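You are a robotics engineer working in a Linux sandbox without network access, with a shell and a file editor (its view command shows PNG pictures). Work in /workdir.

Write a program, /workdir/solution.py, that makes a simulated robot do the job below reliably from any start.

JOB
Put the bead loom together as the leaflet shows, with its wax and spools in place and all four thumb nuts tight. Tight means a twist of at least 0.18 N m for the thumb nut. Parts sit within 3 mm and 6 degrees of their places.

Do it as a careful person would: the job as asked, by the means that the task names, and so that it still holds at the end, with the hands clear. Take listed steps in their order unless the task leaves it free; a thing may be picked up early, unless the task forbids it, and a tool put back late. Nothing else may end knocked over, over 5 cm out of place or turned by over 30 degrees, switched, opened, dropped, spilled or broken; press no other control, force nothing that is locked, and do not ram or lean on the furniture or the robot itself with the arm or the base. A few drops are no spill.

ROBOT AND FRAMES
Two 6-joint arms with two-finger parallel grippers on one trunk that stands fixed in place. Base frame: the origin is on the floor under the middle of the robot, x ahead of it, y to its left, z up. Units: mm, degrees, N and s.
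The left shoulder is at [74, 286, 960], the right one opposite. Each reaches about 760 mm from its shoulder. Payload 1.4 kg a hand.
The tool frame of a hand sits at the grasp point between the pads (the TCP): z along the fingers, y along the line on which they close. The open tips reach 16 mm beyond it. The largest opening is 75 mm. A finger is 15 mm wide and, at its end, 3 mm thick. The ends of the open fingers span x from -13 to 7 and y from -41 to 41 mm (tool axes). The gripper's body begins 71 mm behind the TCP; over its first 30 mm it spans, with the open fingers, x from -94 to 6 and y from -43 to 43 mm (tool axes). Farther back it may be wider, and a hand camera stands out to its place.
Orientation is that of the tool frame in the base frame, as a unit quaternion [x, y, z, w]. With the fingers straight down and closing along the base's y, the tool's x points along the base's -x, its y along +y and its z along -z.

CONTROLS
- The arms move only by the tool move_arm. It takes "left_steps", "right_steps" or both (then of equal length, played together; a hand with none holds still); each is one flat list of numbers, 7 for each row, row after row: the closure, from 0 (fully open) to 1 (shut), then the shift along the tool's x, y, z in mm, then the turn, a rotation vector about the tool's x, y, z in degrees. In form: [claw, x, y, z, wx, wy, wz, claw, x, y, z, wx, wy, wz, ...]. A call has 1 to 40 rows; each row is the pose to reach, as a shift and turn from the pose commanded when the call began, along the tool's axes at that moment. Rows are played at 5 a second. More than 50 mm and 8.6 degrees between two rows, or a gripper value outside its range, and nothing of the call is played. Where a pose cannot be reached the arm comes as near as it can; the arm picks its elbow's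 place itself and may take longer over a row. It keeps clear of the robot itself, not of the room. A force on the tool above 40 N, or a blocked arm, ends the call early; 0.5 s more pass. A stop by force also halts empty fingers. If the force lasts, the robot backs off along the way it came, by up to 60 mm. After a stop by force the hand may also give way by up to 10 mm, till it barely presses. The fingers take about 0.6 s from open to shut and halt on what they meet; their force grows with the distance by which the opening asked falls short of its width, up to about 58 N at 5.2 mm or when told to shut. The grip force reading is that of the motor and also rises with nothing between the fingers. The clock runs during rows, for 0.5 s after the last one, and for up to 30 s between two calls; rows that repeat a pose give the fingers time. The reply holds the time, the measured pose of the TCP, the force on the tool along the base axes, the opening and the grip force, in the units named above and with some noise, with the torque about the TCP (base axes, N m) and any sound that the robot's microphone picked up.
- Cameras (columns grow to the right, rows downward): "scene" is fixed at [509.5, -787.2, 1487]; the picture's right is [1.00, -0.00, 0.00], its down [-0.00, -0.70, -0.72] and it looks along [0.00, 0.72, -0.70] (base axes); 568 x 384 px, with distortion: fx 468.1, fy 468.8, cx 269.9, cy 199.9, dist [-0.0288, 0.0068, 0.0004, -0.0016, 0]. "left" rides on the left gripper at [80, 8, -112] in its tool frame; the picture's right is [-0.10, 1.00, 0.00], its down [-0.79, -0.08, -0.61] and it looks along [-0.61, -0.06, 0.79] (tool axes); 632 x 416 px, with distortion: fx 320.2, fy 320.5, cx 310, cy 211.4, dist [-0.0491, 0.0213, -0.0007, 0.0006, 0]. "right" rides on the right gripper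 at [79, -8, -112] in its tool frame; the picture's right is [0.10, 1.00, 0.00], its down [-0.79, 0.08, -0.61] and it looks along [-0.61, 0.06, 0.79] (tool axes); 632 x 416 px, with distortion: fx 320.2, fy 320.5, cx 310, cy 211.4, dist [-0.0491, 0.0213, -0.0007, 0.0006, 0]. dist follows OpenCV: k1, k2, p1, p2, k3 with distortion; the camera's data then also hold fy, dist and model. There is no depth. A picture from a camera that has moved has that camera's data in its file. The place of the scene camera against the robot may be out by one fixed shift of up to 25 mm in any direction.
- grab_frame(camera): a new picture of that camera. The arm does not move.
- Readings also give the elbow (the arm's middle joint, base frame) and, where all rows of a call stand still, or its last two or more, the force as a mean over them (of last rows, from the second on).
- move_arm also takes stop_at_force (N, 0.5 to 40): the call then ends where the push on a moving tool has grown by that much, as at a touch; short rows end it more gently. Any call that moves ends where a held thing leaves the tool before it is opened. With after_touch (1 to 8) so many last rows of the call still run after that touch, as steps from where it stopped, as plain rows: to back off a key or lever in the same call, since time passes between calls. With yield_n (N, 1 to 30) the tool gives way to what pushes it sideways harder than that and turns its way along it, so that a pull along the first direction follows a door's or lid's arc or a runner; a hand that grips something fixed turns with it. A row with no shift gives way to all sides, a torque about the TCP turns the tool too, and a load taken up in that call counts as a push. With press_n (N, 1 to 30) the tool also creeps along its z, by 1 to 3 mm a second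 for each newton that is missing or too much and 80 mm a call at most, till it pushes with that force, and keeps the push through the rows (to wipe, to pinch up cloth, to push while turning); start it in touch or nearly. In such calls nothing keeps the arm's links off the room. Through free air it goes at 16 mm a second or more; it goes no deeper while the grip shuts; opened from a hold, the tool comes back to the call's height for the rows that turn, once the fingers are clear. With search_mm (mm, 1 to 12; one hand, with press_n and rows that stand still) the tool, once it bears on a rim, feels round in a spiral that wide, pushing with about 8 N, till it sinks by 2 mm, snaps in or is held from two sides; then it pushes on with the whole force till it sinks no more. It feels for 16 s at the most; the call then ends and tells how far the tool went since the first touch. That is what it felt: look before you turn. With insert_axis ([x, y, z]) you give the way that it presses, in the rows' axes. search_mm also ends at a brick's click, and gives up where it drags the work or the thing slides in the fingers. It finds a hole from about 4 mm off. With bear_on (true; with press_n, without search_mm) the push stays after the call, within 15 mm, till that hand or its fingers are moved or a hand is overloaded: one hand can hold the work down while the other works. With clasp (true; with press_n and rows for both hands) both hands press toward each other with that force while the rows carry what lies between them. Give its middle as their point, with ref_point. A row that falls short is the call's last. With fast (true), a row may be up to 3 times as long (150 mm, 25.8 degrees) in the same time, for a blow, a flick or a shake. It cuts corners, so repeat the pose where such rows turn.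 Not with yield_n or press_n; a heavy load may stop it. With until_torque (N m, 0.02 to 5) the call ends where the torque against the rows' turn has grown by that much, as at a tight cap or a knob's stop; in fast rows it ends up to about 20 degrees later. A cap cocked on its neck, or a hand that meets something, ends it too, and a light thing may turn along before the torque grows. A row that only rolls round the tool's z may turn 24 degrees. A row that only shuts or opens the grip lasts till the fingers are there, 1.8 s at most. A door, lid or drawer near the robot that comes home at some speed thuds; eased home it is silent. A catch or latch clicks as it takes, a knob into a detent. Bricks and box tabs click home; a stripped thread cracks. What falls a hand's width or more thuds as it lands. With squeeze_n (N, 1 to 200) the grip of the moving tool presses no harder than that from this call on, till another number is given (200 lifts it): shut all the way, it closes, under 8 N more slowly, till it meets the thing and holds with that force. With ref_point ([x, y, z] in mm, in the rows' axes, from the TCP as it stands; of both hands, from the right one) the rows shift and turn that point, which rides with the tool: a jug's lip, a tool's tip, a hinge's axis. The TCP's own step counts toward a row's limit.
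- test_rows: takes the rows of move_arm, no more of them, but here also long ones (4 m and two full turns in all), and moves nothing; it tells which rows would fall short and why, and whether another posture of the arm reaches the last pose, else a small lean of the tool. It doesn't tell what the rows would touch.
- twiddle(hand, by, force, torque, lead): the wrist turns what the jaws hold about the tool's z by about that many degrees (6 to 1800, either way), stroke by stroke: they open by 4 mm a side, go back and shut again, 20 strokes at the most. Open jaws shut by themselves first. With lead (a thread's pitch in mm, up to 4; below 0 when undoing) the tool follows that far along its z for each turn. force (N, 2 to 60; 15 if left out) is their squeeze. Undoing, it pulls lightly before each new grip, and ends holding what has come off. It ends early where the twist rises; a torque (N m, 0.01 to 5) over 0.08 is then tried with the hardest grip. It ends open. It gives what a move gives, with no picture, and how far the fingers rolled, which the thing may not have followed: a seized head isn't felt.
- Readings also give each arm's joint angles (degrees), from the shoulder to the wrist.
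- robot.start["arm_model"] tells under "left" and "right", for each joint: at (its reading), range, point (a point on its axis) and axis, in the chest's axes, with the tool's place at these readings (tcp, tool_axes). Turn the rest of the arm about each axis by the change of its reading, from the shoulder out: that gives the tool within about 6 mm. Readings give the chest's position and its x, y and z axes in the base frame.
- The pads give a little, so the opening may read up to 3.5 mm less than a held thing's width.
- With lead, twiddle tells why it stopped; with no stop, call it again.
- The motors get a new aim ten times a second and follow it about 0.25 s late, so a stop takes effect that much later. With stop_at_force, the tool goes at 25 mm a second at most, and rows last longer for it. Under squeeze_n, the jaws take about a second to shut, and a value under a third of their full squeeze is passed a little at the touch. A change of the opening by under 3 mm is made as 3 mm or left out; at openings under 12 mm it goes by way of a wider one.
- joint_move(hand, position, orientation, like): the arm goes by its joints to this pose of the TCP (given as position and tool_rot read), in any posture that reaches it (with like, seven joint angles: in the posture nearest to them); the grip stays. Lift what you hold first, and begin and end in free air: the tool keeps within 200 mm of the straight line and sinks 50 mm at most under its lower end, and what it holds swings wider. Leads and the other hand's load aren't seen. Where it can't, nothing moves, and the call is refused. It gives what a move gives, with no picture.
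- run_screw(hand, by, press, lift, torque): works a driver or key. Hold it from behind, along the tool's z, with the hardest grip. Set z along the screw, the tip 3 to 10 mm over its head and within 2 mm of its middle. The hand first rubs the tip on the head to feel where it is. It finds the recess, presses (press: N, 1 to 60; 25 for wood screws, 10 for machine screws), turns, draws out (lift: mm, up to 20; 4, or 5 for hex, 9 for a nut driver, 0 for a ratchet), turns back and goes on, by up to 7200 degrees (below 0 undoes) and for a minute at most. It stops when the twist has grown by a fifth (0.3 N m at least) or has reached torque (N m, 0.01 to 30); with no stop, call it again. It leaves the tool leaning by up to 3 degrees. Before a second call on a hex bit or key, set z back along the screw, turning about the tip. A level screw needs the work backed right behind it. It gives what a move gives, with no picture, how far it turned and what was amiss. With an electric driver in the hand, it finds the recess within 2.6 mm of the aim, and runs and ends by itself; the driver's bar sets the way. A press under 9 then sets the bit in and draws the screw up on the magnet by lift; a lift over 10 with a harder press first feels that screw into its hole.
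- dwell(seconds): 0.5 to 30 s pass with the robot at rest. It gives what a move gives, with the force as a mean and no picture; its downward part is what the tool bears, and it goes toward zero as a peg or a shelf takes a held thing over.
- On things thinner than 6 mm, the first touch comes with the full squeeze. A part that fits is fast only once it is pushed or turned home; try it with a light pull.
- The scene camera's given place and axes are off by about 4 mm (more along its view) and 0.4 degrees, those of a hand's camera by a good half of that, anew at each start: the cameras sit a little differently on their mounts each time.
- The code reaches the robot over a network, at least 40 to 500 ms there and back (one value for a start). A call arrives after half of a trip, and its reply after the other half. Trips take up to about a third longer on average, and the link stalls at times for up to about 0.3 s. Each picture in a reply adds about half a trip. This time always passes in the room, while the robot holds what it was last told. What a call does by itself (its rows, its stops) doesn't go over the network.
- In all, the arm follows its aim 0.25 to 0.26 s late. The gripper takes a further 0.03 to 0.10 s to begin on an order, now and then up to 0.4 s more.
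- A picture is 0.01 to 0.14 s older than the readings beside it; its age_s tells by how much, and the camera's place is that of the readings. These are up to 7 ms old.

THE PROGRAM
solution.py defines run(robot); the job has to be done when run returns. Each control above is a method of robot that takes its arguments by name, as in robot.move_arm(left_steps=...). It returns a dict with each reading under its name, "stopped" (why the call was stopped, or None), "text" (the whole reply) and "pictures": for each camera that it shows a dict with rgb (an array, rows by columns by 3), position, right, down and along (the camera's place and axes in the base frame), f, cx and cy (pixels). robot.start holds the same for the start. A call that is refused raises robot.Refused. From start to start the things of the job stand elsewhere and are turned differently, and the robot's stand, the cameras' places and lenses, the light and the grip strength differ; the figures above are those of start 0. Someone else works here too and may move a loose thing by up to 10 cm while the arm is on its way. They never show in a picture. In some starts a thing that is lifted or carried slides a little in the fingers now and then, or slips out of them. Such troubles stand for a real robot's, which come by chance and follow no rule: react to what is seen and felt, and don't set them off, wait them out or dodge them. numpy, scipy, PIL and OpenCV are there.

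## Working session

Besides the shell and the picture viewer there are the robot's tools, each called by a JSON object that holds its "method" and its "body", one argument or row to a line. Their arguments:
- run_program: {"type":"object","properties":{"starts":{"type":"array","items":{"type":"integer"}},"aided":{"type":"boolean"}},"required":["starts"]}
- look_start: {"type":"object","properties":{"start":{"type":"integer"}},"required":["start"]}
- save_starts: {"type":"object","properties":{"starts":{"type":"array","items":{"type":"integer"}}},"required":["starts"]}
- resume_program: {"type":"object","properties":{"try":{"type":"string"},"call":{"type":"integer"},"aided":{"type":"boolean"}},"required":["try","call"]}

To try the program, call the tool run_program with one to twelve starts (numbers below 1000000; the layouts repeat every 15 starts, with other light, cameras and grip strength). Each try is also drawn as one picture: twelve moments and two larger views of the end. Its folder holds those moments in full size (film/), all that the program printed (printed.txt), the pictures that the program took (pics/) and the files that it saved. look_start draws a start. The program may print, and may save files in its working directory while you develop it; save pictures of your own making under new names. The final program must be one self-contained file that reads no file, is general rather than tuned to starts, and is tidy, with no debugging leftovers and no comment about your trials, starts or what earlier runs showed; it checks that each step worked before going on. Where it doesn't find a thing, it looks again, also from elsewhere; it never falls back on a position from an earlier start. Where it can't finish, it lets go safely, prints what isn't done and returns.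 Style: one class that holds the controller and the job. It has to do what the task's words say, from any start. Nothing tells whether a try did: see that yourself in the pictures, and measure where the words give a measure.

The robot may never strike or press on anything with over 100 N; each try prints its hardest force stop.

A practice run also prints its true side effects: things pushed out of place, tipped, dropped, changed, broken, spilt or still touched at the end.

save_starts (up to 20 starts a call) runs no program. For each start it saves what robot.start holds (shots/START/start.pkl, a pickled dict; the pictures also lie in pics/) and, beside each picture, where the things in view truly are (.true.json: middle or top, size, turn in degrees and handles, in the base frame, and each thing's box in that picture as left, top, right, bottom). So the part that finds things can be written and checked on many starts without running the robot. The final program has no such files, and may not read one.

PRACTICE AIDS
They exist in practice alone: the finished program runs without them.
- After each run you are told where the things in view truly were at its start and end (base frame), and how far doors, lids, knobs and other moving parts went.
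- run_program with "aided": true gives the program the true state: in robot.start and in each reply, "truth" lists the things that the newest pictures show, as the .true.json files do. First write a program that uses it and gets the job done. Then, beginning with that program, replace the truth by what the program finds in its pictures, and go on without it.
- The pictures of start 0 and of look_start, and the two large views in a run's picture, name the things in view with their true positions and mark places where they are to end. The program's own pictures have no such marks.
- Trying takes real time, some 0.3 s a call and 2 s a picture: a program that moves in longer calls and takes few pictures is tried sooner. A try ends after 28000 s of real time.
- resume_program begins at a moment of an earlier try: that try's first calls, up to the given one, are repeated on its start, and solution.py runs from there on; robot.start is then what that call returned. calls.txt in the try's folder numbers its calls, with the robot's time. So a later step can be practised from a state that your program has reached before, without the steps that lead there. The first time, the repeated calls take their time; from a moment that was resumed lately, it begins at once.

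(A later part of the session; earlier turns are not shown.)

```bash
cd /workdir && wc -l src/*.py dev/*.py | tail -60 && cat src/10_geometry.py src/20_shapes.py
```

```text
    20 dev/e7.py
    25 dev/e8.py
     5 dev/ed.py
     1 dev/full.py
    13 dev/g1.py
    46 dev/g2.py
    50 dev/geo.py
    20 dev/h1.py
    22 dev/h2.py
    11 dev/h3.py
    20 dev/j1.py
    17 dev/j2.py
     5 dev/j3.py
    37 dev/j4.py
    38 dev/j5.py
    31 dev/k1.py
    20 dev/k10.py
    28 dev/k2.py
    39 dev/k3.py
    41 dev/k4.py
    17 dev/k5.py
    10 dev/k6.py
    17 dev/k7.py
    22 dev/k8.py
    15 dev/k9.py
    33 dev/kin.py
     7 dev/lay.py
     9 dev/lg.py
    45 dev/lib.py
    36 dev/m1.py
    10 dev/mont.py
    23 dev/n0.py
    22 dev/n1.py
     1 dev/noturn.py
    27 dev/p1.py
    35 dev/p2.py
    48 dev/p3.py
     9 dev/plot.py
    19 dev/probe.py
    14 dev/q1.py
    12 dev/q2.py
    13 dev/q3.py
    15 dev/q4.py
     8 dev/q5.py
    24 dev/q6.py
    31 dev/q7.py
    37 dev/q8.py
    45 dev/q9.py
    16 dev/r1.py
     1 dev/resume.py
    16 dev/s1.py
    15 dev/s2.py
    30 dev/show.py
    15 dev/t1.py
    41 dev/t2.py
    13 dev/tm.py
    97 dev/trace.py
   122 dev/vis.py
    33 dev/wrap.py
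  3828 total
"""Assembles the bead loom: wax, spools, sides, rollers, comb bars and thumb nuts, in the leaflet's order.

Every picture is matched against edge models of the parts. One Kalman filter takes from these
matches both the places of the parts and the errors of the arms' readings, so the hands can be
steered in the frame of the table. Units are mm, degrees, N and N m; poses are 4 x 4 matrices.
"""
from contextlib import suppress
from itertools import permutations, product
from types import SimpleNamespace as Record

import cv2
import numpy as np
from scipy.spatial import KDTree
from scipy.spatial.transform import Rotation

X, Y, Z = np.eye(3)
HANDS = ("left", "right")
TABLE = 740.0
FULL_OPENING, SHUT = 75.0, 8.0

# The loom, in the frame of its bed (origin in the middle of the underside).
BED_TOP, STUD_TOP, STUD_X, STUD_Y, PEG_X, PEG_TOP, RING_TOP = 18.0, 88.0, 80.0, 50.0, 49.0, 39.0, 24.0
SIDE_HEIGHT, NOTCH_X, NOTCH_FLOOR, AXLE_RADIUS = 46.0, 118.0, 26.0, 4.5
COMB_HEIGHT, NUT_HEIGHT, NUT_TRAVEL, NUT_PITCH = 12.0, 16.6, 6.0, 1.0
REST_AXLE_HEIGHT, REST_AXLE_X = 22.6, 30.0
LEAFLET_SLOPE = 60.0

# A finger in the tool frame, by level: z, x of its back edge, thickness. Its front edge is straight.
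FINGER = np.array([[16.0, -10.0, 3.0], [-4.0, -24.0, 7.5], [-20.0, -38.0, 13.5],
                   [-42.0, -62.0, 23.5], [-58.0, -94.0, 31.0], [-72.0, -94.0, 31.0]])
FINGER_FRONT = 6.5


def changed(record, **fields):
    return Record(**{**vars(record), **fields})


def other_hand(hand):
    return HANDS[1 - HANDS.index(hand)]


# ---------------------------------------------------------------------------------------- poses

def unit(v):
    return v / np.linalg.norm(v, axis=-1, keepdims=True)


def pose(rotation, position):
    rotation, position = np.asarray(rotation, float), np.asarray(position, float)
    out = np.zeros(np.broadcast_shapes(rotation.shape[:-2], position.shape[:-1]) + (4, 4))
    out[..., :3, :3], out[..., :3, 3], out[..., 3, 3] = rotation, position, 1.0
    return out


def shift(vector):
    return pose(np.eye(3), vector)


def turn(axis, degrees):
    vector = np.asarray(axis, float) * np.asarray(degrees, float)[..., None]
    return twist(np.concatenate([np.zeros_like(vector), vector], axis=-1))


def twist(values):
    """The pose for a shift and a rotation vector."""
    values = np.asarray(values, float)
    rotation = Rotation.from_rotvec(values[..., 3:].reshape(-1, 3), degrees=True).as_matrix()
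    return pose(rotation.reshape(values.shape[:-1] + (3, 3)), values[..., :3])


def untwist(poses):
    vector = Rotation.from_matrix(poses[..., :3, :3].reshape(-1, 3, 3)).as_rotvec(degrees=True)
    return np.concatenate([poses[..., :3, 3], vector.reshape(poses.shape[:-2] + (3,))], axis=-1)


def inverse(poses):
    back = np.swapaxes(poses[..., :3, :3], -1, -2)
    return pose(back, -(back @ poses[..., :3, 3:])[..., 0])


def carry(poses, points):
    """The points (n x 3, or one) of a frame, in the frame that holds its pose."""
    points = np.asarray(points, float)
    if points.ndim == 1:
        return poses[..., :3, :3] @ points + poses[..., :3, 3]
    return points @ np.swapaxes(poses[..., :3, :3], -1, -2) + poses[..., None, :3, 3]


def standing(x, y, yaw, z=TABLE):
    return shift([x, y, z]) @ turn(Z, yaw)


def heading(poses):
    return np.degrees(np.arctan2(poses[..., 1, 0], poses[..., 0, 0]))


def tilt(poses):
    """The angle between a frame's z and the vertical, whichever way up it is."""
    return np.degrees(np.arccos(np.minimum(np.abs(poses[..., 2, 2]), 1.0)))


def wrap(degrees, period=360.0):
    return (degrees + period / 2) % period - period / 2


def blend(start, goal, step, turn_step=6.0):
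    """Poses along the straight way from start to goal, the goal included."""
    way = untwist(inverse(start) @ goal)
    count = max(1, int(np.ceil(max(np.linalg.norm(way[:3]) / step, np.linalg.norm(way[3:]) / turn_step))))
    return start @ twist(np.arange(1, count + 1)[:, None] / count * way)


def pointing(yaw, lean=0.0, roll=0.0):
    """The tool with its fingers down and forward by lean, facing yaw, rolled about the fingers."""
    return turn(Z, yaw) @ turn(Y, 180.0 - np.asarray(lean, float)) @ turn(Z, roll)


# ----------------------------------------------------------------------------------------- arms

def read_arm(start, hand):
    """The chain of an arm: a swivel, three parallel pitch joints, a wrist yaw and a roll."""
    model = start["arm_model"][hand]
    chest = pose(np.transpose(start["chest axes"]), start["chest position"])
    live = [i for i, (low, high) in enumerate(model["range"]) if low < high]
    axes = Rotation.from_matrix(np.transpose(model["tool_axes"])).as_matrix()
    arm = Record(at=np.array(model["at"])[live], limits=np.array(model["range"])[live],
                 points=carry(chest, np.array(model["point"])[live]), tool=chest @ pose(axes, model["tcp"]),
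                 axes=unit(np.array(model["axis"])[live] @ chest[:3, :3].T))
    arm.base = arm.points[0]
    wrist = arm.points[5] + arm.axes[5] * ((arm.points[4] - arm.points[5]) @ arm.axes[5])
    arm.wrist = carry(inverse(arm.tool), wrist)
    arm.outward = np.cross(arm.axes[1], Z)
    arm.plane = [complex((p - arm.base) @ arm.outward, (p - arm.base)[2]) for p in (*arm.points[1:4], wrist)]
    return arm


def forward(arm, joints):
    """The tool's pose, and each joint's point and axis, for joint angles (... x 6)."""
    chain, points, axes = shift(np.zeros(joints.shape[:-1] + (3,))), [], []
    for i, (point, axis) in enumerate(zip(arm.points, arm.axes)):
        points.append(carry(chain, point))
        axes.append(chain[..., :3, :3] @ axis)
        chain = chain @ shift(point) @ turn(axis, joints[..., i] - arm.at[i]) @ shift(-point)
    return chain @ arm.tool, np.stack(points, axis=-2), np.stack(axes, axis=-2)


def joints_for(arm, tools):
    """The joint angles for tool poses, and how many degrees they keep from their nearest limit."""
    def angle(first, second, axis):
        return np.degrees(np.arctan2((np.cross(first, second) * axis).sum(-1), (first * second).sum(-1)))

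    def wrist_angles(frames, outward):
        normal, along = np.cross(Z, outward), frames[..., :3, 2]
        hinge = unit(np.cross(normal, along))
        pitch = (hinge * outward).sum(-1) + 1j * hinge[..., 2]
        return hinge, pitch, angle(normal, along, hinge), angle(hinge, frames[..., :3, 0], along)

    shoulder, elbow, knuckle, wrist = arm.plane
    offset = carry(tools, arm.wrist) - arm.base
    outward = unit(offset * [1, 1, 0])
    hinge, pitch_0, yaw_0, roll_0 = wrist_angles(arm.tool, arm.outward)
    _, pitch, yaw, roll = wrist_angles(tools, outward)
    span = (offset * outward).sum(-1) + 1j * offset[..., 2] + (knuckle - wrist) * pitch / pitch_0 - shoulder
    upper, fore = abs(elbow - shoulder), abs(knuckle - elbow)
    cosine = (np.abs(span) ** 2 - upper ** 2 - fore ** 2) / (2 * upper * fore)
    bend = np.arccos(np.clip(cosine, -1, 1))
    lift = -np.angle(span / (upper + fore * np.exp(-1j * bend)) / (elbow - shoulder), deg=True)
    fold = np.degrees(bend) + np.angle((knuckle - elbow) / (elbow - shoulder), deg=True)
    change = np.stack([angle(arm.outward, outward, arm.axes[0]), lift, fold,
                       -np.angle(pitch / pitch_0, deg=True) - lift - fold,
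                       (yaw - yaw_0) * np.sign(hinge @ arm.axes[4]),
                       (roll - roll_0) * np.sign(arm.tool[:3, 2] @ arm.axes[5])], axis=-1)
    middle = arm.limits.mean(axis=1)
    joints = middle + wrap(arm.at + change - middle)
    slack = np.minimum(joints - arm.limits[:, 0], arm.limits[:, 1] - joints).min(axis=-1)
    stretch = np.where(cosine < 1, np.degrees(bend), -np.degrees(np.arccosh(np.maximum(cosine, 1))))
    return joints, np.minimum(slack, (stretch - 10.0) / 2)


# An arm's errors: joint offsets, sag under gravity, play, a shift and turn of all its poses about its base,
# a remainder that changes as it moves, and its camera's mount. These are their usual values and spreads.
OFFSET, SAG, PLAY, BASE, REMAINDER, MOUNT = (slice(6 * i, 6 * i + 6) for i in range(6))
ARM_ERRORS = np.r_[np.zeros(6), 0, .04, .02, .15, .12, .1, 0, .2, .2, .2, .2, .1, 0, 0, 0, 0, -1, 0, np.zeros(12)]
ARM_SPREAD = np.r_[1, 1.4, 1.4, 3.3, 2, 2.6, 0, .07, .07, .13, .13, .13, 0, .13, .13, .13, .13, .13,
                   40, 40, 40, .8, .8, 1.1, 1, 1, 1, .22, .22, .22, 2, 2, 3, .25, .25, .25]
LARGEST_STRAIN = 8.0


def true_joints(arm, errors, joints):
    """The angles at which an arm's joints truly stand when they read as given."""
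    tool, points, axes = forward(arm, joints)
    load = np.zeros(joints.shape)
    for centre, mass, carried_by in ((carry(tool, [-43.0, 0.0, -130.0]), 1.2, 6), (points[..., 3, :], 0.8, 3), (points[..., 2, :], 1.2, 2)):
        lever = (np.cross(centre[..., None, :] - points, -Z) * axes).sum(-1) / 100
        load[..., :carried_by] += mass * lever[..., :carried_by]
    bent = joints + errors[..., OFFSET] + errors[..., SAG] * load + errors[..., PLAY] * np.tanh(5 * load)
    tool, points, axes = forward(arm, bent)
    gap = untwist(shift(arm.base - tool[..., :3, 3]) @ twist(errors[..., BASE]) @ shift(tool[..., :3, 3] - arm.base))
    rates = np.concatenate([np.radians(np.cross(axes, tool[..., None, :3, 3] - points)), axes], axis=-1)
    strain = np.linalg.solve(rates @ np.swapaxes(rates, -1, -2) + 1e-7 * np.eye(6), rates @ gap[..., None])[..., 0]
    return bent + strain / np.maximum(np.abs(strain).max(axis=-1, keepdims=True) / LARGEST_STRAIN, 1)


def true_tool(arm, errors, read):
    """Where the tool truly is when it reads as given."""
    joints, _ = joints_for(arm, read)
    change = forward(arm, true_joints(arm, errors, joints))[0] @ inverse(forward(arm, joints)[0])
    return change @ read @ twist(errors[..., REMAINDER])


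# --------------------------------------------------------------------------------------- shapes

def shape(colours, body, boxes=(), rods=(), lines=(), circles=(), lean=0.0):
    """A part's model: solid boxes (low, high) and rods (end, end, radius), and the edges to look for.

    The body (half length, half width, bottom, top) gives the points that have to show the part's
    colours, and round it pairs of points of which at least one must not. Resting is its pose on a level top.
    """
    def arrays(items):
        return [[np.array(value, float) for value in item] for item in items]

    def outline(grow, z):
        if model.round:
            return ring(z * Z, Z, length + grow, 14)[0]
        x, y = length + grow, width + grow
        points = [[u, sign * y, z] for sign in (-1, 1) for u in np.linspace(-x, x, 8)]
        points += [[sign * x, v, z] for sign in (-1, 1) for v in np.linspace(-y, y, 5)[1:-1]]
        return carry(turn(X, lean), points)

    length, width, bottom, top = body
    model = Record(colours=colours, body=body, round=length == width, lines=arrays(lines), circles=arrays(circles),
                   boxes=[(np.minimum(a, b), np.maximum(a, b)) for a, b in arrays(boxes)], rods=arrays(rods),
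                   resting=np.eye(4), fall=0)
    margin = 2.0 + width / 25
    model.inside = np.vstack([outline(-margin, top - 1), outline(-margin, bottom + 1)[::2], outline(-0.6 * width, top)[::2]])
    model.around = np.stack([outline(margin, bottom), outline(margin, top)])
    model.hulls = [box_corners(low, high) for low, high in model.boxes]
    model.hulls += [np.vstack([ring(end, unit(b - a), radius, 16)[0] for end in (a, b)]) for a, b, radius in model.rods]
    model.hulls = model.hulls or [outline(0, top)]
    model.corners = np.vstack(model.hulls)
    return model


def moved(model, at):
    """A model's edges and solids at another pose, which may turn boxes by quarter turns only."""
    return dict(lines=[carry(at, line) for line in model.lines],
                circles=[(carry(at, centre), at[:3, :3] @ axis, radius) for centre, axis, radius in model.circles],
                rods=[(*carry(at, [a, b]), radius) for a, b, radius in model.rods],
                boxes=[np.sort(carry(at, box), axis=0) for box in model.boxes],
                hulls=[carry(at, hull) for hull in model.hulls])


def joined(model, other, at):
    """A model with another fixed to it."""
    pieces = {name: getattr(model, name) + items for name, items in moved(other, at).items()}
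    return changed(model, colours=model.colours + " " + other.colours, **pieces)


def grounded(at, points):
    """The pose, shifted so that the lowest of its points is at height zero."""
    return shift(-carry(at, points)[:, 2].min() * Z) @ at


def tipped(model, fall):
    """The model of a part that has fallen over by this angle; its lie is the upright model's pose in it."""
    square = fall if model.round else 90 * round(fall / 90)
    lie = grounded(turn(Y if model.round else X, square) @ shift(-np.mean(model.body[2:]) * Z), model.corners)
    corners = carry(lie, model.corners)
    low, high = corners.min(axis=0), corners.max(axis=0)
    box = shape(model.colours, (*np.round((high - low)[:2] / 2, 1), 0, high[2]))
    return changed(model, **moved(model, lie), corners=corners, body=box.body, round=box.round, inside=carry(lie, model.inside),
                   around=box.around + (low + high) * [0.5, 0.5, 0], resting=grounded(turn(X, fall - square), corners), fall=fall, lie=lie)


def box_corners(low, high):
    return np.array([[x, y, z] for x in (low[0], high[0]) for y in (low[1], high[1]) for z in (low[2], high[2])], float)


def box_edges(low, high):
    corners = box_corners(low, high)
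    return [(corners[i], corners[i + bit]) for i in range(8) for bit in (1, 2, 4) if not i & bit]


def skin(low, high, spacing):
    """Points on the faces of a box."""
    axes = [np.linspace(a, b, 2 + int((b - a) / spacing)) for a, b in zip(low, high)]
    grid = np.stack(np.meshgrid(*axes), axis=-1).reshape(-1, 3)
    return grid[(np.isclose(grid, low) | np.isclose(grid, high)).any(axis=1)]


def ring(centre, axis, radius, count):
    """Points round a circle, and its direction at each."""
    first = unit(np.cross(axis, X if abs(axis[0]) < 0.7 else Y))
    angles = np.arange(count)[:, None] * 2 * np.pi / count
    spokes = np.cos(angles) * first + np.sin(angles) * np.cross(axis, first)
    return centre + radius * spokes, np.cross(axis, spokes)


def build_shapes():
    """The models of all parts. Long parts lie along their x; all but the roller have z = 0 below."""
    both = (-1, 1)
    posts = [([i * STUD_X, j * STUD_Y], STUD_TOP - 0.8, 2.9) for i in both for j in both]
    posts += [([i * PEG_X, 0], PEG_TOP - 0.6, 2.9) for i in both]
    slab = ([-150, -70, 0], [150, 70, BED_TOP - 1.5])
    bed = shape("brown", (150, 70, 0, BED_TOP), [slab],
                [([*at, BED_TOP], [*at, top], radius) for at, top, radius in posts], box_edges(*slab),
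                [([*at, top], Z, radius) for at, top, radius in posts] + [((RING_TOP - 0.8) * Z, Z, r) for r in (17.1, 19.4)])

    inner, outer, top, half = NOTCH_X - 5.7, NOTCH_X + 5.7, SIDE_HEIGHT, 9.15
    profile = [(138, 0), (138, top - 6), (132, top), (outer + 2, top), (outer, top - 3), (outer, NOTCH_FLOOR),
               (inner, NOTCH_FLOOR), (inner, top - 3), (inner - 2, top)]
    profile += [(-x, z) for x, z in reversed(profile)]
    side = shape("pale", (138, half, 0, top),
                 [([-138, -half, 0], [138, half, NOTCH_FLOOR]), ([-inner, -half, 0], [inner, half, top - 3]),
                  ([2 - inner, -half, 0], [inner - 2, half, top])]
                 + [([i * near, -half, 0], [i * far, half, high]) for i in both
                    for near, far, high in ((outer, 138, top - 6), (outer + 2, 132, top))],
                 lines=[([x, j * half, z], [u, j * half, w]) for j in both
                        for (x, z), (u, w) in zip(profile, profile[1:] + profile[:1])]
                 + [([x, -half, z], [x, half, z]) for x, z in profile],
                 circles=[([i * STUD_X, 0, top], Z, 3.8) for i in both])

    top = COMB_HEIGHT - 0.7
    bar = ([-62, -11, 0], [62, 11, top])
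    comb = shape("brown", (62, 11, 0, top), [bar], [([-30, 0, top + 3], [30, 0, top + 3], 3.0)], box_edges(*bar),
                 [([i * STUD_Y, 0, top], Z, 3.6) for i in both])
    turned = ((-39.0, 39.0, 13.0), (39.0, 40.0, 12.0), (40.0, 62.0, 4.3), (62.0, 72.0, 9.3), (63.7, 70.3, 11.0))
    turned += tuple((-b, -a, radius) for a, b, radius in turned[1:])
    roller = shape("pale", (39.4, 11, -5, 5), rods=[(a * X, b * X, radius) for a, b, radius in turned],
                   circles=[(i * x * X, X, r) for i in both for x, r in ((39, 13), (40, 12), (63.7, 11), (70.3, 11), (72, 9.3))])
    roller.resting = shift(13 * Z)
    board = ([-85, -62, 0], [85, 62, 6.4])
    rest = shape("pale", (85, 62, 0, 6.4),
                 [board] + [([i * 46, j * REST_AXLE_X + k * 6, 6], [i * 54, j * REST_AXLE_X + k * 12, 26])
                            for i in both for j in both for k in both], lines=box_edges(*board))
    nut = shape("yellow white", (13, 13, 6.4, 16.3),
                rods=[(0 * Z, 7.4 * Z, 7.2), (7.4 * Z, 15.3 * Z, 13.4), (15.3 * Z, 16.2 * Z, 12.6)],
                circles=[(z * Z, Z, r) for z, r in ((7.4, 13.4), (15.3, 13.5), (16.2, 12.6), (16.2, 3.1))])
    wax = shape("yellow", (16, 16, 0, 19), rods=[(0 * Z, 18.5 * Z, 15.8)],
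                circles=[(0 * Z, Z, 15.8), (18.5 * Z, Z, 15.8), (19.6 * Z, Z, 14.5)])
    spool = shape("red pale", (13.5, 13.5, 0, 39.3),
                  rods=[(0 * Z, 3 * Z, 13.5), (3 * Z, 36.3 * Z, 13.0), (36.3 * Z, 39.3 * Z, 13.5)],
                  circles=[(z * Z, Z, r) for z, r in ((0, 13.5), (3, 13), (36.3, 13.5), (39.3, 13.5), (39.3, 3.4))])
    sheet = carry(shift(6 * Z) @ turn(X, LEAFLET_SLOPE), [[-210, 0, 0], [210, 0, 0], [210, 297, 0], [-210, 297, 0]])
    leaflet = shape("print", (210, 148.5, 0, 0), lines=zip(sheet, np.roll(sheet, 1, axis=0)), lean=LEAFLET_SLOPE)
    for points in (leaflet.inside, leaflet.around, leaflet.corners, *leaflet.hulls):
        points += sheet.mean(axis=0)
    shapes = dict(bed=bed, leaflet=leaflet, rest=rest, side=side, comb=comb, roller=roller, spool=spool, wax=wax, nut=nut)
    return {kind: changed(model, kind=kind) for kind, model in shapes.items()}


def finger_shape(opening):
    """The outline of the fingers as the hand's own camera sees it."""
    outline = np.array([[6, 20.95, -42], [6, 11.46, -20], [3.92, 8.26, -4], [5.88, 3.32, 16], [5.88, 0.4, 16],
                        [-6.02, 0.4, 16], [-24.13, 0.88, -4], [-38.63, 2.01, -20]]) + opening / 2 * Y
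    both = [outline * [1, sign, 1] for sign in (-1, 1)]
    return Record(colours="", lines=[edge for line in both for edge in zip(line, line[1:])],
                  boxes=[], rods=[], circles=[], corners=np.vstack(both))


SHAPES = build_shapes()
FALLEN = {kind: [tipped(SHAPES[kind], fall) for fall in falls]
          for kind, falls in dict(wax=[90], spool=[90], side=[90], roller=[], comb=[90, 152], nut=[50, 90, 180]).items()}
PLATFORM = np.array([[-100.0, -425.0, 838.0], [164.0, 425.0, 858.0]])
PLATFORM_TOP = skin(np.append(PLATFORM[0, :2], PLATFORM[1, 2]), PLATFORM[1], 12)


def edge_points(model, eye, spacing):
    """Points on a model's edges and outlines as seen from eye, and the edge's direction at each."""
    lines, points, directions = list(model.lines), [], []
    for a, b, radius in model.rods:
        axis = unit(b - a)
        across = eye - a - axis * ((eye - a) @ axis)
        near = min(radius / np.linalg.norm(across), 1.0)
        for sign in (-1, 1):
            rim = radius * (near * unit(across) + sign * np.sqrt(1 - near ** 2) * np.cross(axis, unit(across)))
            lines.append((a + rim, b + rim))
    for a, b in lines:
        count = max(1, int(np.linalg.norm(b - a) / spacing))
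        points.append(a + (np.arange(count)[:, None] + 0.5) / count * (b - a))
        directions.append(np.tile(unit(b - a), (count, 1)))
    for centre, axis, radius in model.circles:
        on_ring, along = ring(centre, axis, radius, max(10, int(6.3 * radius / spacing)))
        points.append(on_ring)
        directions.append(along)
    return np.vstack(points), np.vstack(directions)


def hides(model, eye, points, skin=0.25):
    """For each point, whether the model's solids stand between it and the eye."""
    rays = points - eye
    rays[np.abs(rays) < 1e-9] = 1e-9
    hidden = np.zeros(len(points), bool)
    for low, high in model.boxes:
        first, second = (low + skin - eye) / rays, (high - skin - eye) / rays
        enter, leave = np.minimum(first, second).max(axis=1), np.maximum(first, second).min(axis=1)
        hidden |= (enter < leave) & (enter < 1) & (leave > 0)
    for a, b, radius in model.rods:
        axis, start = unit(b - a), eye - a
        along, height = rays @ axis, start @ axis
        across, off = rays - along[:, None] * axis, start - height * axis
        square, mixed = (across ** 2).sum(axis=1), across @ off
        root = np.sqrt(np.maximum(mixed ** 2 - square * (off @ off - (radius - skin) ** 2), 0))
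        first, second = (skin - height) / along, (np.linalg.norm(b - a) - skin - height) / along
        enter = np.maximum((-mixed - root) / square, np.minimum(first, second))
        leave = np.minimum((-mixed + root) / square, np.maximum(first, second))
        hidden |= (enter < leave) & (enter < 1) & (leave > 0)
    return hidden


def hand_hulls(opening):
    """Convex pieces of the gripper in the tool frame."""
    hulls = [box_corners([-94, -45, -101], [6, 45, -71]), box_corners([-94, -opening / 2, -72], [6, opening / 2, -58])]
    for sign in (-1, 1):
        levels = [[[x, sign * (opening / 2 + y), z] for x in (back, FINGER_FRONT) for y in (0, thickness)]
                  for z, back, thickness in FINGER]
        hulls += [np.array(lower + upper) for lower, upper in zip(levels, levels[1:])]
    return hulls


# ------------------------------------------------------------------------------------- pictures

def read_picture(picture):
    axes = Rotation.from_matrix(np.transpose([picture["right"], picture["down"], picture["along"]])).as_matrix()
    rgb = np.asarray(picture["rgb"])
    return Record(rgb=rgb, image=cv2.GaussianBlur(rgb.astype(np.float32), (0, 0), 0.5),
                  size=np.array(rgb.shape[1::-1]), given=pose(axes, picture["position"]),
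                  focal=np.array([picture["f"], picture.get("fy", picture["f"])]),
                  centre=np.array([picture["cx"], picture["cy"]]),
                  distortion=np.array(picture.get("dist", np.zeros(5)), float),
                  blocked=np.zeros(rgb.shape[:2], bool), edges={})


def project(view, points):
    """Pixels for points in the camera's frame; what lies behind the camera lands far outside."""
    k1, k2, p1, p2, _ = view.distortion
    depth = np.maximum(points[..., 2], 1.0)
    x, y = points[..., 0] / depth, points[..., 1] / depth
    square = np.minimum(x * x + y * y, 2.0)
    radial = 1 + square * (k1 + square * k2)
    bend_x, bend_y = np.clip(x, -2, 2), np.clip(y, -2, 2)
    pixels = np.stack([x * radial + 2 * p1 * bend_x * bend_y + p2 * (square + 2 * bend_x ** 2),
                       y * radial + 2 * p2 * bend_x * bend_y + p1 * (square + 2 * bend_y ** 2)], axis=-1)
    return np.clip(pixels * view.focal + view.centre, -9999, 9999)


def in_sight(view, pixels, border=3):
    inside = ((pixels > border) & (pixels < view.size - 1 - border)).all(axis=-1)
    columns, rows = np.moveaxis(np.where(inside[..., None], np.round(pixels), 0).astype(int), -1, 0)
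    return inside & ~view.blocked[rows, columns]


def silhouette(view, hulls):
    """The pixels that convex solids, given in the camera's frame, cover."""
    mask = np.zeros(view.blocked.shape, np.uint8)
    for hull in hulls:
        ahead = hull[hull[:, 2] > 15]
        if len(ahead) >= 3:
            outline = cv2.convexHull(np.round(project(view, ahead) * 8).astype(np.int32))
            cv2.fillConvexPoly(mask, outline, 1, shift=3)
    return mask


def visible_edges(view, model, placed, solids, pitch=3.0):
    """The model's edge points that the view shows, their pixels and normals; poses are in the camera's frame."""
    eye = inverse(placed)[:3, 3]
    nearest = np.linalg.norm(eye - np.clip(eye, model.corners.min(axis=0), model.corners.max(axis=0)))
    spacing = 0.8 * pitch * max(nearest, 40.0) / view.focal[0]
    points, directions = edge_points(model, eye, spacing)
    seen = carry(placed, points)
    pixels = project(view, seen)
    along = (project(view, carry(placed, points + 0.1 * directions)) - pixels) / 0.1
    length = np.linalg.norm(along, axis=1)
    keep = np.flatnonzero((seen[:, 2] > 20) & in_sight(view, pixels) & (length * seen[:, 2] > 0.15 * view.focal[0]))
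    keep = keep[np.diff(np.floor(np.cumsum(length[keep]) * spacing / pitch), prepend=-1) > 0]
    for other, at in solids:
        if len(keep):
            back = inverse(at)
            keep = keep[~hides(other, back[:3, 3], carry(back, seen[keep]))]
    along = along[keep] / length[keep, None]
    return points[keep], pixels[keep], np.c_[along[:, 1], -along[:, 0]]


def edge_maps(view, reach):
    """For six directions of the normal, how strong an edge lies within about that many pixels."""
    if reach not in view.edges:
        across, down = (cv2.Sobel(cv2.GaussianBlur(view.image, (0, 0), 0.8), -1, *order) / 8 for order in ((1, 0), (0, 1)))
        level, disc = view.image.mean(axis=2) + 25, cv2.getStructuringElement(cv2.MORPH_ELLIPSE, (2 * (reach // 2) + 1,) * 2)
        view.edges[reach] = []
        for cosine, sine in zip(np.cos(np.arange(6) * np.pi / 6).tolist(), np.sin(np.arange(6) * np.pi / 6).tolist()):
            square, askew = (np.linalg.norm(a * across + b * down, axis=2) for a, b in ((cosine, sine), (-sine, cosine)))
            strength = np.maximum((square - 2 * askew) / level - 0.015, 0)
            view.edges[reach].append(cv2.GaussianBlur(cv2.dilate(strength / (strength + 0.04), disc), (0, 0), reach / 2))
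    return np.array(view.edges[reach])


def find_steps(view, pixels, normals, reach):
    """For each pixel, the strongest colour steps along its normal: their offsets and strengths (0 to 1)."""
    offsets = np.arange(-reach - 1, reach + 1.01, 0.5)
    line = pixels[:, None] + offsets[:, None] * normals[:, None]
    aside = np.c_[-normals[:, 1], normals[:, 0]][:, None]
    before, middle, after = (cv2.remap(view.image, (line + side * aside).astype(np.float32), None, cv2.INTER_LINEAR,
                                       borderMode=cv2.BORDER_REPLICATE) for side in (-1, 0, 1))
    profile = (before + middle + after) / 3
    slope = np.linalg.norm(profile[:, 2:] - profile[:, :-2], axis=2)
    askew = np.linalg.norm(after - before, axis=2)[:, 2:-2] / 2
    left, peak, right = slope[:, :-2], slope[:, 1:-1], slope[:, 2:]
    fine = np.clip(0.25 * (left - right) / np.minimum(left - 2 * peak + right, -1e-6), -0.3, 0.3)
    strength = np.maximum((peak - askew) / (profile[:, 2:-2].mean(axis=2) + 25) - 0.025, 0)
    strength *= (peak >= left) & (peak > right)
    best = np.argsort(-strength, axis=1)[:, :6]
    strength = np.take_along_axis(strength, best, axis=1)
    return np.take_along_axis(offsets[2:-2] + fine, best, axis=1), strength / (strength + 0.1)
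```

```bash
cd /workdir && cat src/30_matching.py
```

```text
def colour_logs(view):
    """For each pixel: how warm, how green and how bright it is, as logarithms."""
    logs = np.log(view.image + 8)
    return logs[..., 0] - logs[..., 2], logs[..., 1] - (logs[..., 0] + logs[..., 2]) / 2, logs.mean(axis=2)


def rays_to_height(view, camera, pixels, height):
    """Where the rays through the pixels meet a level plane."""
    matrix = np.array([[view.focal[0], 0, view.centre[0]], [0, view.focal[1], view.centre[1]], [0, 0, 1]])
    flat = cv2.undistortPoints(np.asarray(pixels, float).reshape(-1, 1, 2), matrix, view.distortion).reshape(-1, 2)
    rays = np.c_[flat, np.ones(len(flat))] @ camera[:3, :3].T
    return camera[:3, 3] + rays * ((height - camera[2, 3]) / np.minimum(rays[:, 2], -1e-3))[:, None]


def table_tint(view, camera):
    """The colour of the table top, which is the coolest large surface in front of the robot."""
    ground = np.array([[x, y, TABLE] for x in range(200, 700, 8) for y in range(-400, 400, 8)])
    pixels = project(view, carry(inverse(camera), ground))
    columns, rows = np.round(pixels[in_sight(view, pixels)]).astype(int).T
    colours = np.stack(colour_logs(view), axis=-1)[rows, columns]
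    colours = colours[colours[:, 2] > np.median(colours[:, 2]) - 0.6]
    return np.median(colours[np.abs(colours[:, 0] - np.percentile(colours[:, 0], 15)) < 0.07], axis=0)


def sort_colours(view, tint):
    """Gives the view a map (0 to 1) for each colour that matters, judged against the table's."""
    def ramp(values, zero, one):
        return np.clip((values - zero) / (one - zero), 0, 1).astype(np.float32)

    warm, green, bright = (logs - usual for logs, usual in zip(colour_logs(view), tint))
    hue, coloured = green / np.maximum(warm, 0.3), ramp(warm, 0.38, 0.52)
    glare, dimmest = ramp(view.image[..., 0], 238, 250), view.image.min(axis=2)
    white = np.maximum(ramp(np.log(dimmest + 8) - tint[2], 0.1, 0.22) * ramp(warm, 0.08, 0.14), ramp(dimmest, 232, 244))
    view.colours = dict(
        table=ramp(np.abs(warm + 0.03), 0.22, 0.14) * ramp(np.abs(green), 0.07, 0.04) * ramp(bright, -1.3, -1.0) * (1 - glare),
        red=coloured * ramp(hue, -0.1, -0.2), brown=coloured * ramp(hue, -0.22, -0.14) * ramp(hue, 0.04, 0.015),
        pale=np.maximum(coloured * ramp(hue, 0.24, 0.18), glare * ramp(warm, 0.25, 0.35)) * ramp(hue, 0.01, 0.04),
        yellow=coloured * ramp(hue, 0.1, 0.16), white=white * ramp(green, 0.08, 0.04))
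    blank = cv2.morphologyEx((view.colours["white"] > 0.5).astype(np.uint8), cv2.MORPH_CLOSE, np.ones((5, 5), np.uint8))
    view.colours["print"] = np.zeros_like(white)
    for outline in cv2.findContours(blank, cv2.RETR_EXTERNAL, cv2.CHAIN_APPROX_SIMPLE)[0]:
        cv2.fillConvexPoly(view.colours["print"], cv2.convexHull(outline), 1.0)


def own_colour(view, model):
    return np.minimum(sum(view.colours[name] for name in model.colours.split()), 1.0)


def colour_fit(view, model, placed):
    """For poses in the camera's frame: the shares of the part that are in sight and show its colour,
    and the shares round it that are in sight, show another colour and show the table."""
    def look_up(points, *maps):
        pixels = project(view, carry(placed, points))
        seen = in_sight(view, pixels, 1)
        columns, rows = np.moveaxis(np.where(seen[..., None], np.round(pixels), 0).astype(int), -1, 0)
        return np.stack([seen] + [seen * values[rows, columns] for values in maps])

    own, table = own_colour(view, model), view.colours["table"]
    inside = look_up(model.inside, own, table).mean(axis=-1)
    around = np.maximum(*(look_up(points, 1 - own, table) for points in model.around)).mean(axis=-1)
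    score = 1.3 * inside[1] - 0.3 * inside[0] - 0.7 * inside[2] + 1.5 * around[1] + 0.5 * around[2] - around[0]
    return Record(score=score / 2, seen=np.minimum(inside[0], around[0]), own=inside[1] / (inside[0] + 1e-6),
                  bare=inside[2] / (inside[0] + 1e-6), other=around[1] / (around[0] + 1e-6),
                  table=around[2] / (around[0] + 1e-6))


def coarse_search(placed, spread, score):
    """The change of a pose, within its spread (6 x 6), that scores best; the score also takes the round (0 to 5)."""
    draws = np.random.default_rng(0)
    values, vectors = np.linalg.eigh(spread)
    scale = vectors * np.sqrt(np.maximum(values, 0))
    middle, scatter = np.zeros(6), 1.5 * np.eye(6)
    for number, count in enumerate((1200, 400, 300, 300, 300, 200)):
        samples = middle + draws.standard_normal((count, 6)) @ scatter.T
        best = samples[np.argsort(0.004 * (samples ** 2).sum(axis=1) - score(placed @ twist(samples @ scale.T), number))[:16]]
        middle = best[:6].mean(axis=0)
        scatter = np.linalg.cholesky(np.cov(best.T) + 0.15 * scatter @ scatter.T)
    return scale @ middle


def edge_fit(view, poses, points, normals, reach):
    """For poses in the camera's frame, how well edge points with these normals lie on the picture's edges."""
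    layers = np.round(np.arctan2(normals[:, 1], normals[:, 0]) * 6 / np.pi).astype(int) % 6
    pixels = project(view, carry(poses, points))
    seen = in_sight(view, pixels, 1)
    columns, rows = np.moveaxis(np.where(seen[..., None], np.round(pixels), 0).astype(int), -1, 0)
    return np.where(seen, edge_maps(view, reach)[layers, rows, columns], 0.3).mean(axis=-1)


def edge_search(view, placed, points, normals, spread):
    """The change of a pose that lays its edge points best on the picture's edges."""
    reaches = (20 if spread[0, 0] > 16 else 12, 12, 5, 5, 2, 2)
    return coarse_search(placed, spread, lambda poses, number: edge_fit(view, poses, points, normals, reaches[number]))


def lengthwise_search(view, placed, points, normals, done, doubt):
    """The shift along a long part at which its ends and holes fit best; so much of the doubt is used up already."""
    shares = np.linspace(-3, 3, 61)
    shifts = shares * doubt - done
    return shifts[np.argmax(edge_fit(view, placed @ shift(shifts[:, None] * X), points, normals, 2) - 0.004 * shares ** 2)]


def pixel_change(view, placed, points):
    """How the points' pixels (n x 2) follow a change of the pose (n x 2 x 6)."""
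    pixels = project(view, carry(placed @ twist(0.01 * np.eye(7, 6, -1)), points))
    return np.moveaxis(pixels[1:] - pixels[0], 0, -1) / 0.01


def match(view, model, placed, spread, others, search=None):
    """Fits a model to the picture, starting from a pose in the camera's frame and its spread (6 x 6).

    Others are the solids that may hide it: (model, pose, whether it goes along with a correction).
    Where the spread is wide, a search by "colours" or by "edges" comes first.
    Returns the pose, the share of edges found, and the curvature and slope of the fit.
    """
    shown = visible_edges(view, model, placed, [], 12.0)[0]
    change = pixel_change(view, placed, shown if len(shown) else model.corners)
    doubt, offset = np.sqrt(np.einsum("nai,ij,naj->", change, spread, change) / (2 * len(change))), np.zeros(6)
    if doubt > 4 and search == "colours":
        offset, doubt = coarse_search(placed, spread, lambda poses, _: colour_fit(view, model, poses).score), 3.0
    elif doubt > 3 and search == "edges":
        points, _, normals = visible_edges(view, model, placed, [(model, placed)], 5.0)
        if len(points):
            offset, doubt = edge_search(view, placed, points, normals, spread), 2.5
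    stiffness = np.linalg.inv(spread)
    for number, blur in enumerate(np.geomspace(np.clip(doubt, 1.5, 5.0), 1.0, 3)):
        guess = placed @ twist(offset)
        solids = [(other, guess @ inverse(placed) @ at if along else at) for other, at, along in others]
        points, pixels, normals = visible_edges(view, model, guess, [(model, guess)] + solids)
        if len(points) < 10:
            return None
        rates = np.einsum("na,nai->ni", normals, pixel_change(view, guess, points))
        coarseness = np.maximum(1.0, 0.35 * view.focal[0] / carry(guess, points)[:, 2])
        steps, strengths = find_steps(view, pixels, normals, np.ceil(2.5 * max(blur, coarseness.max())))
        worth, step = 1.2 / np.sqrt(len(points)) / (0.5 * coarseness) ** 2, np.zeros(6)
        for share in np.geomspace(1, 0.6, 5):
            width = share * np.maximum(blur, coarseness)[:, None]
            weights = strengths * np.exp(-0.5 * ((steps - (rates @ step)[:, None]) / width) ** 2)
            weights /= weights.sum(axis=1, keepdims=True) + 0.15
            curvature = rates.T @ (rates * (worth * weights.sum(axis=1))[:, None])
            slope = rates.T @ (worth * (weights * steps).sum(axis=1))
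            step = np.linalg.solve(curvature + stiffness, slope - stiffness @ offset)
        offset = untwist(twist(offset) @ twist(step))
        if number == 0 and search == "colours" and model.body[0] > 3 * model.body[1]:
            offset[0] += lengthwise_search(view, placed @ twist(offset), points, normals, offset[0], np.sqrt(spread[0, 0]))
    return Record(pose=placed @ twist(offset), support=weights.sum(axis=1).mean(), count=len(points),
                  curvature=curvature, slope=slope - curvature @ step)


def likely_places(view, camera, model, taken):
    """Poses on the table where the picture's colours, outside the taken pixels, suggest such a part."""
    _, width, _, top = model.body
    middle = carry(model.resting, model.inside.mean(axis=0))
    rows, columns = 2 * np.array(np.nonzero(((own_colour(view, model) > 0.6) & ~taken & ~view.blocked)[::2, ::2]))
    if not len(rows):
        return []
    places = rays_to_height(view, camera, np.c_[columns, rows], TABLE + middle[2])
    bare = cv2.erode(view.colours["table"], np.ones((3, 3))) > 0.8
    to_table = cv2.distanceTransform((~bare).astype(np.uint8), cv2.DIST_L2, 3)[rows, columns]
    to_table *= np.linalg.norm(places - camera[:3, 3], axis=1) / view.focal[0]
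    places = places[(places[:, 0] > 60) & (np.linalg.norm(places[:, :2], axis=1) < 1100) & (to_table < 2 * width + top)]
    places = places[np.unique(np.round(places[:, :2] / (2.5 + width / 6)), axis=0, return_index=True)[1]]
    if not len(places):
        return []
    yaws = np.zeros(1) if model.round else np.arange(-180, 0, 5.0 if model.kind == "side" else 10.0)
    places = places[::1 + len(places) * len(yaws) // 60000]
    poses = (shift(places)[:, None] @ turn(Z, yaws) @ shift(-middle)).reshape(-1, 4, 4)
    scores = np.concatenate([colour_fit(view, model, inverse(camera) @ some @ model.resting).score
                             for some in np.array_split(poses, 1 + len(poses) // 4000)])
    found = []
    while len(found) < (3 if model.fall else 7) and scores.max() > 0.3:
        found.append(poses[np.argmax(scores)])
        offsets = carry(inverse(found[-1]), carry(poses, middle)) - middle
        scores[(np.abs(offsets[:, :2]) < np.array(model.body[:2]) + 10).all(axis=1)] = 0
    # The colours hardly tell which way a fallen part points.
    ways = 1 if model.round or not model.fall else 20 if SHAPES[model.kind].round else 2
    return [place @ turn(Z, 360 * way / ways) @ model.resting for place in found for way in range(ways)]
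```

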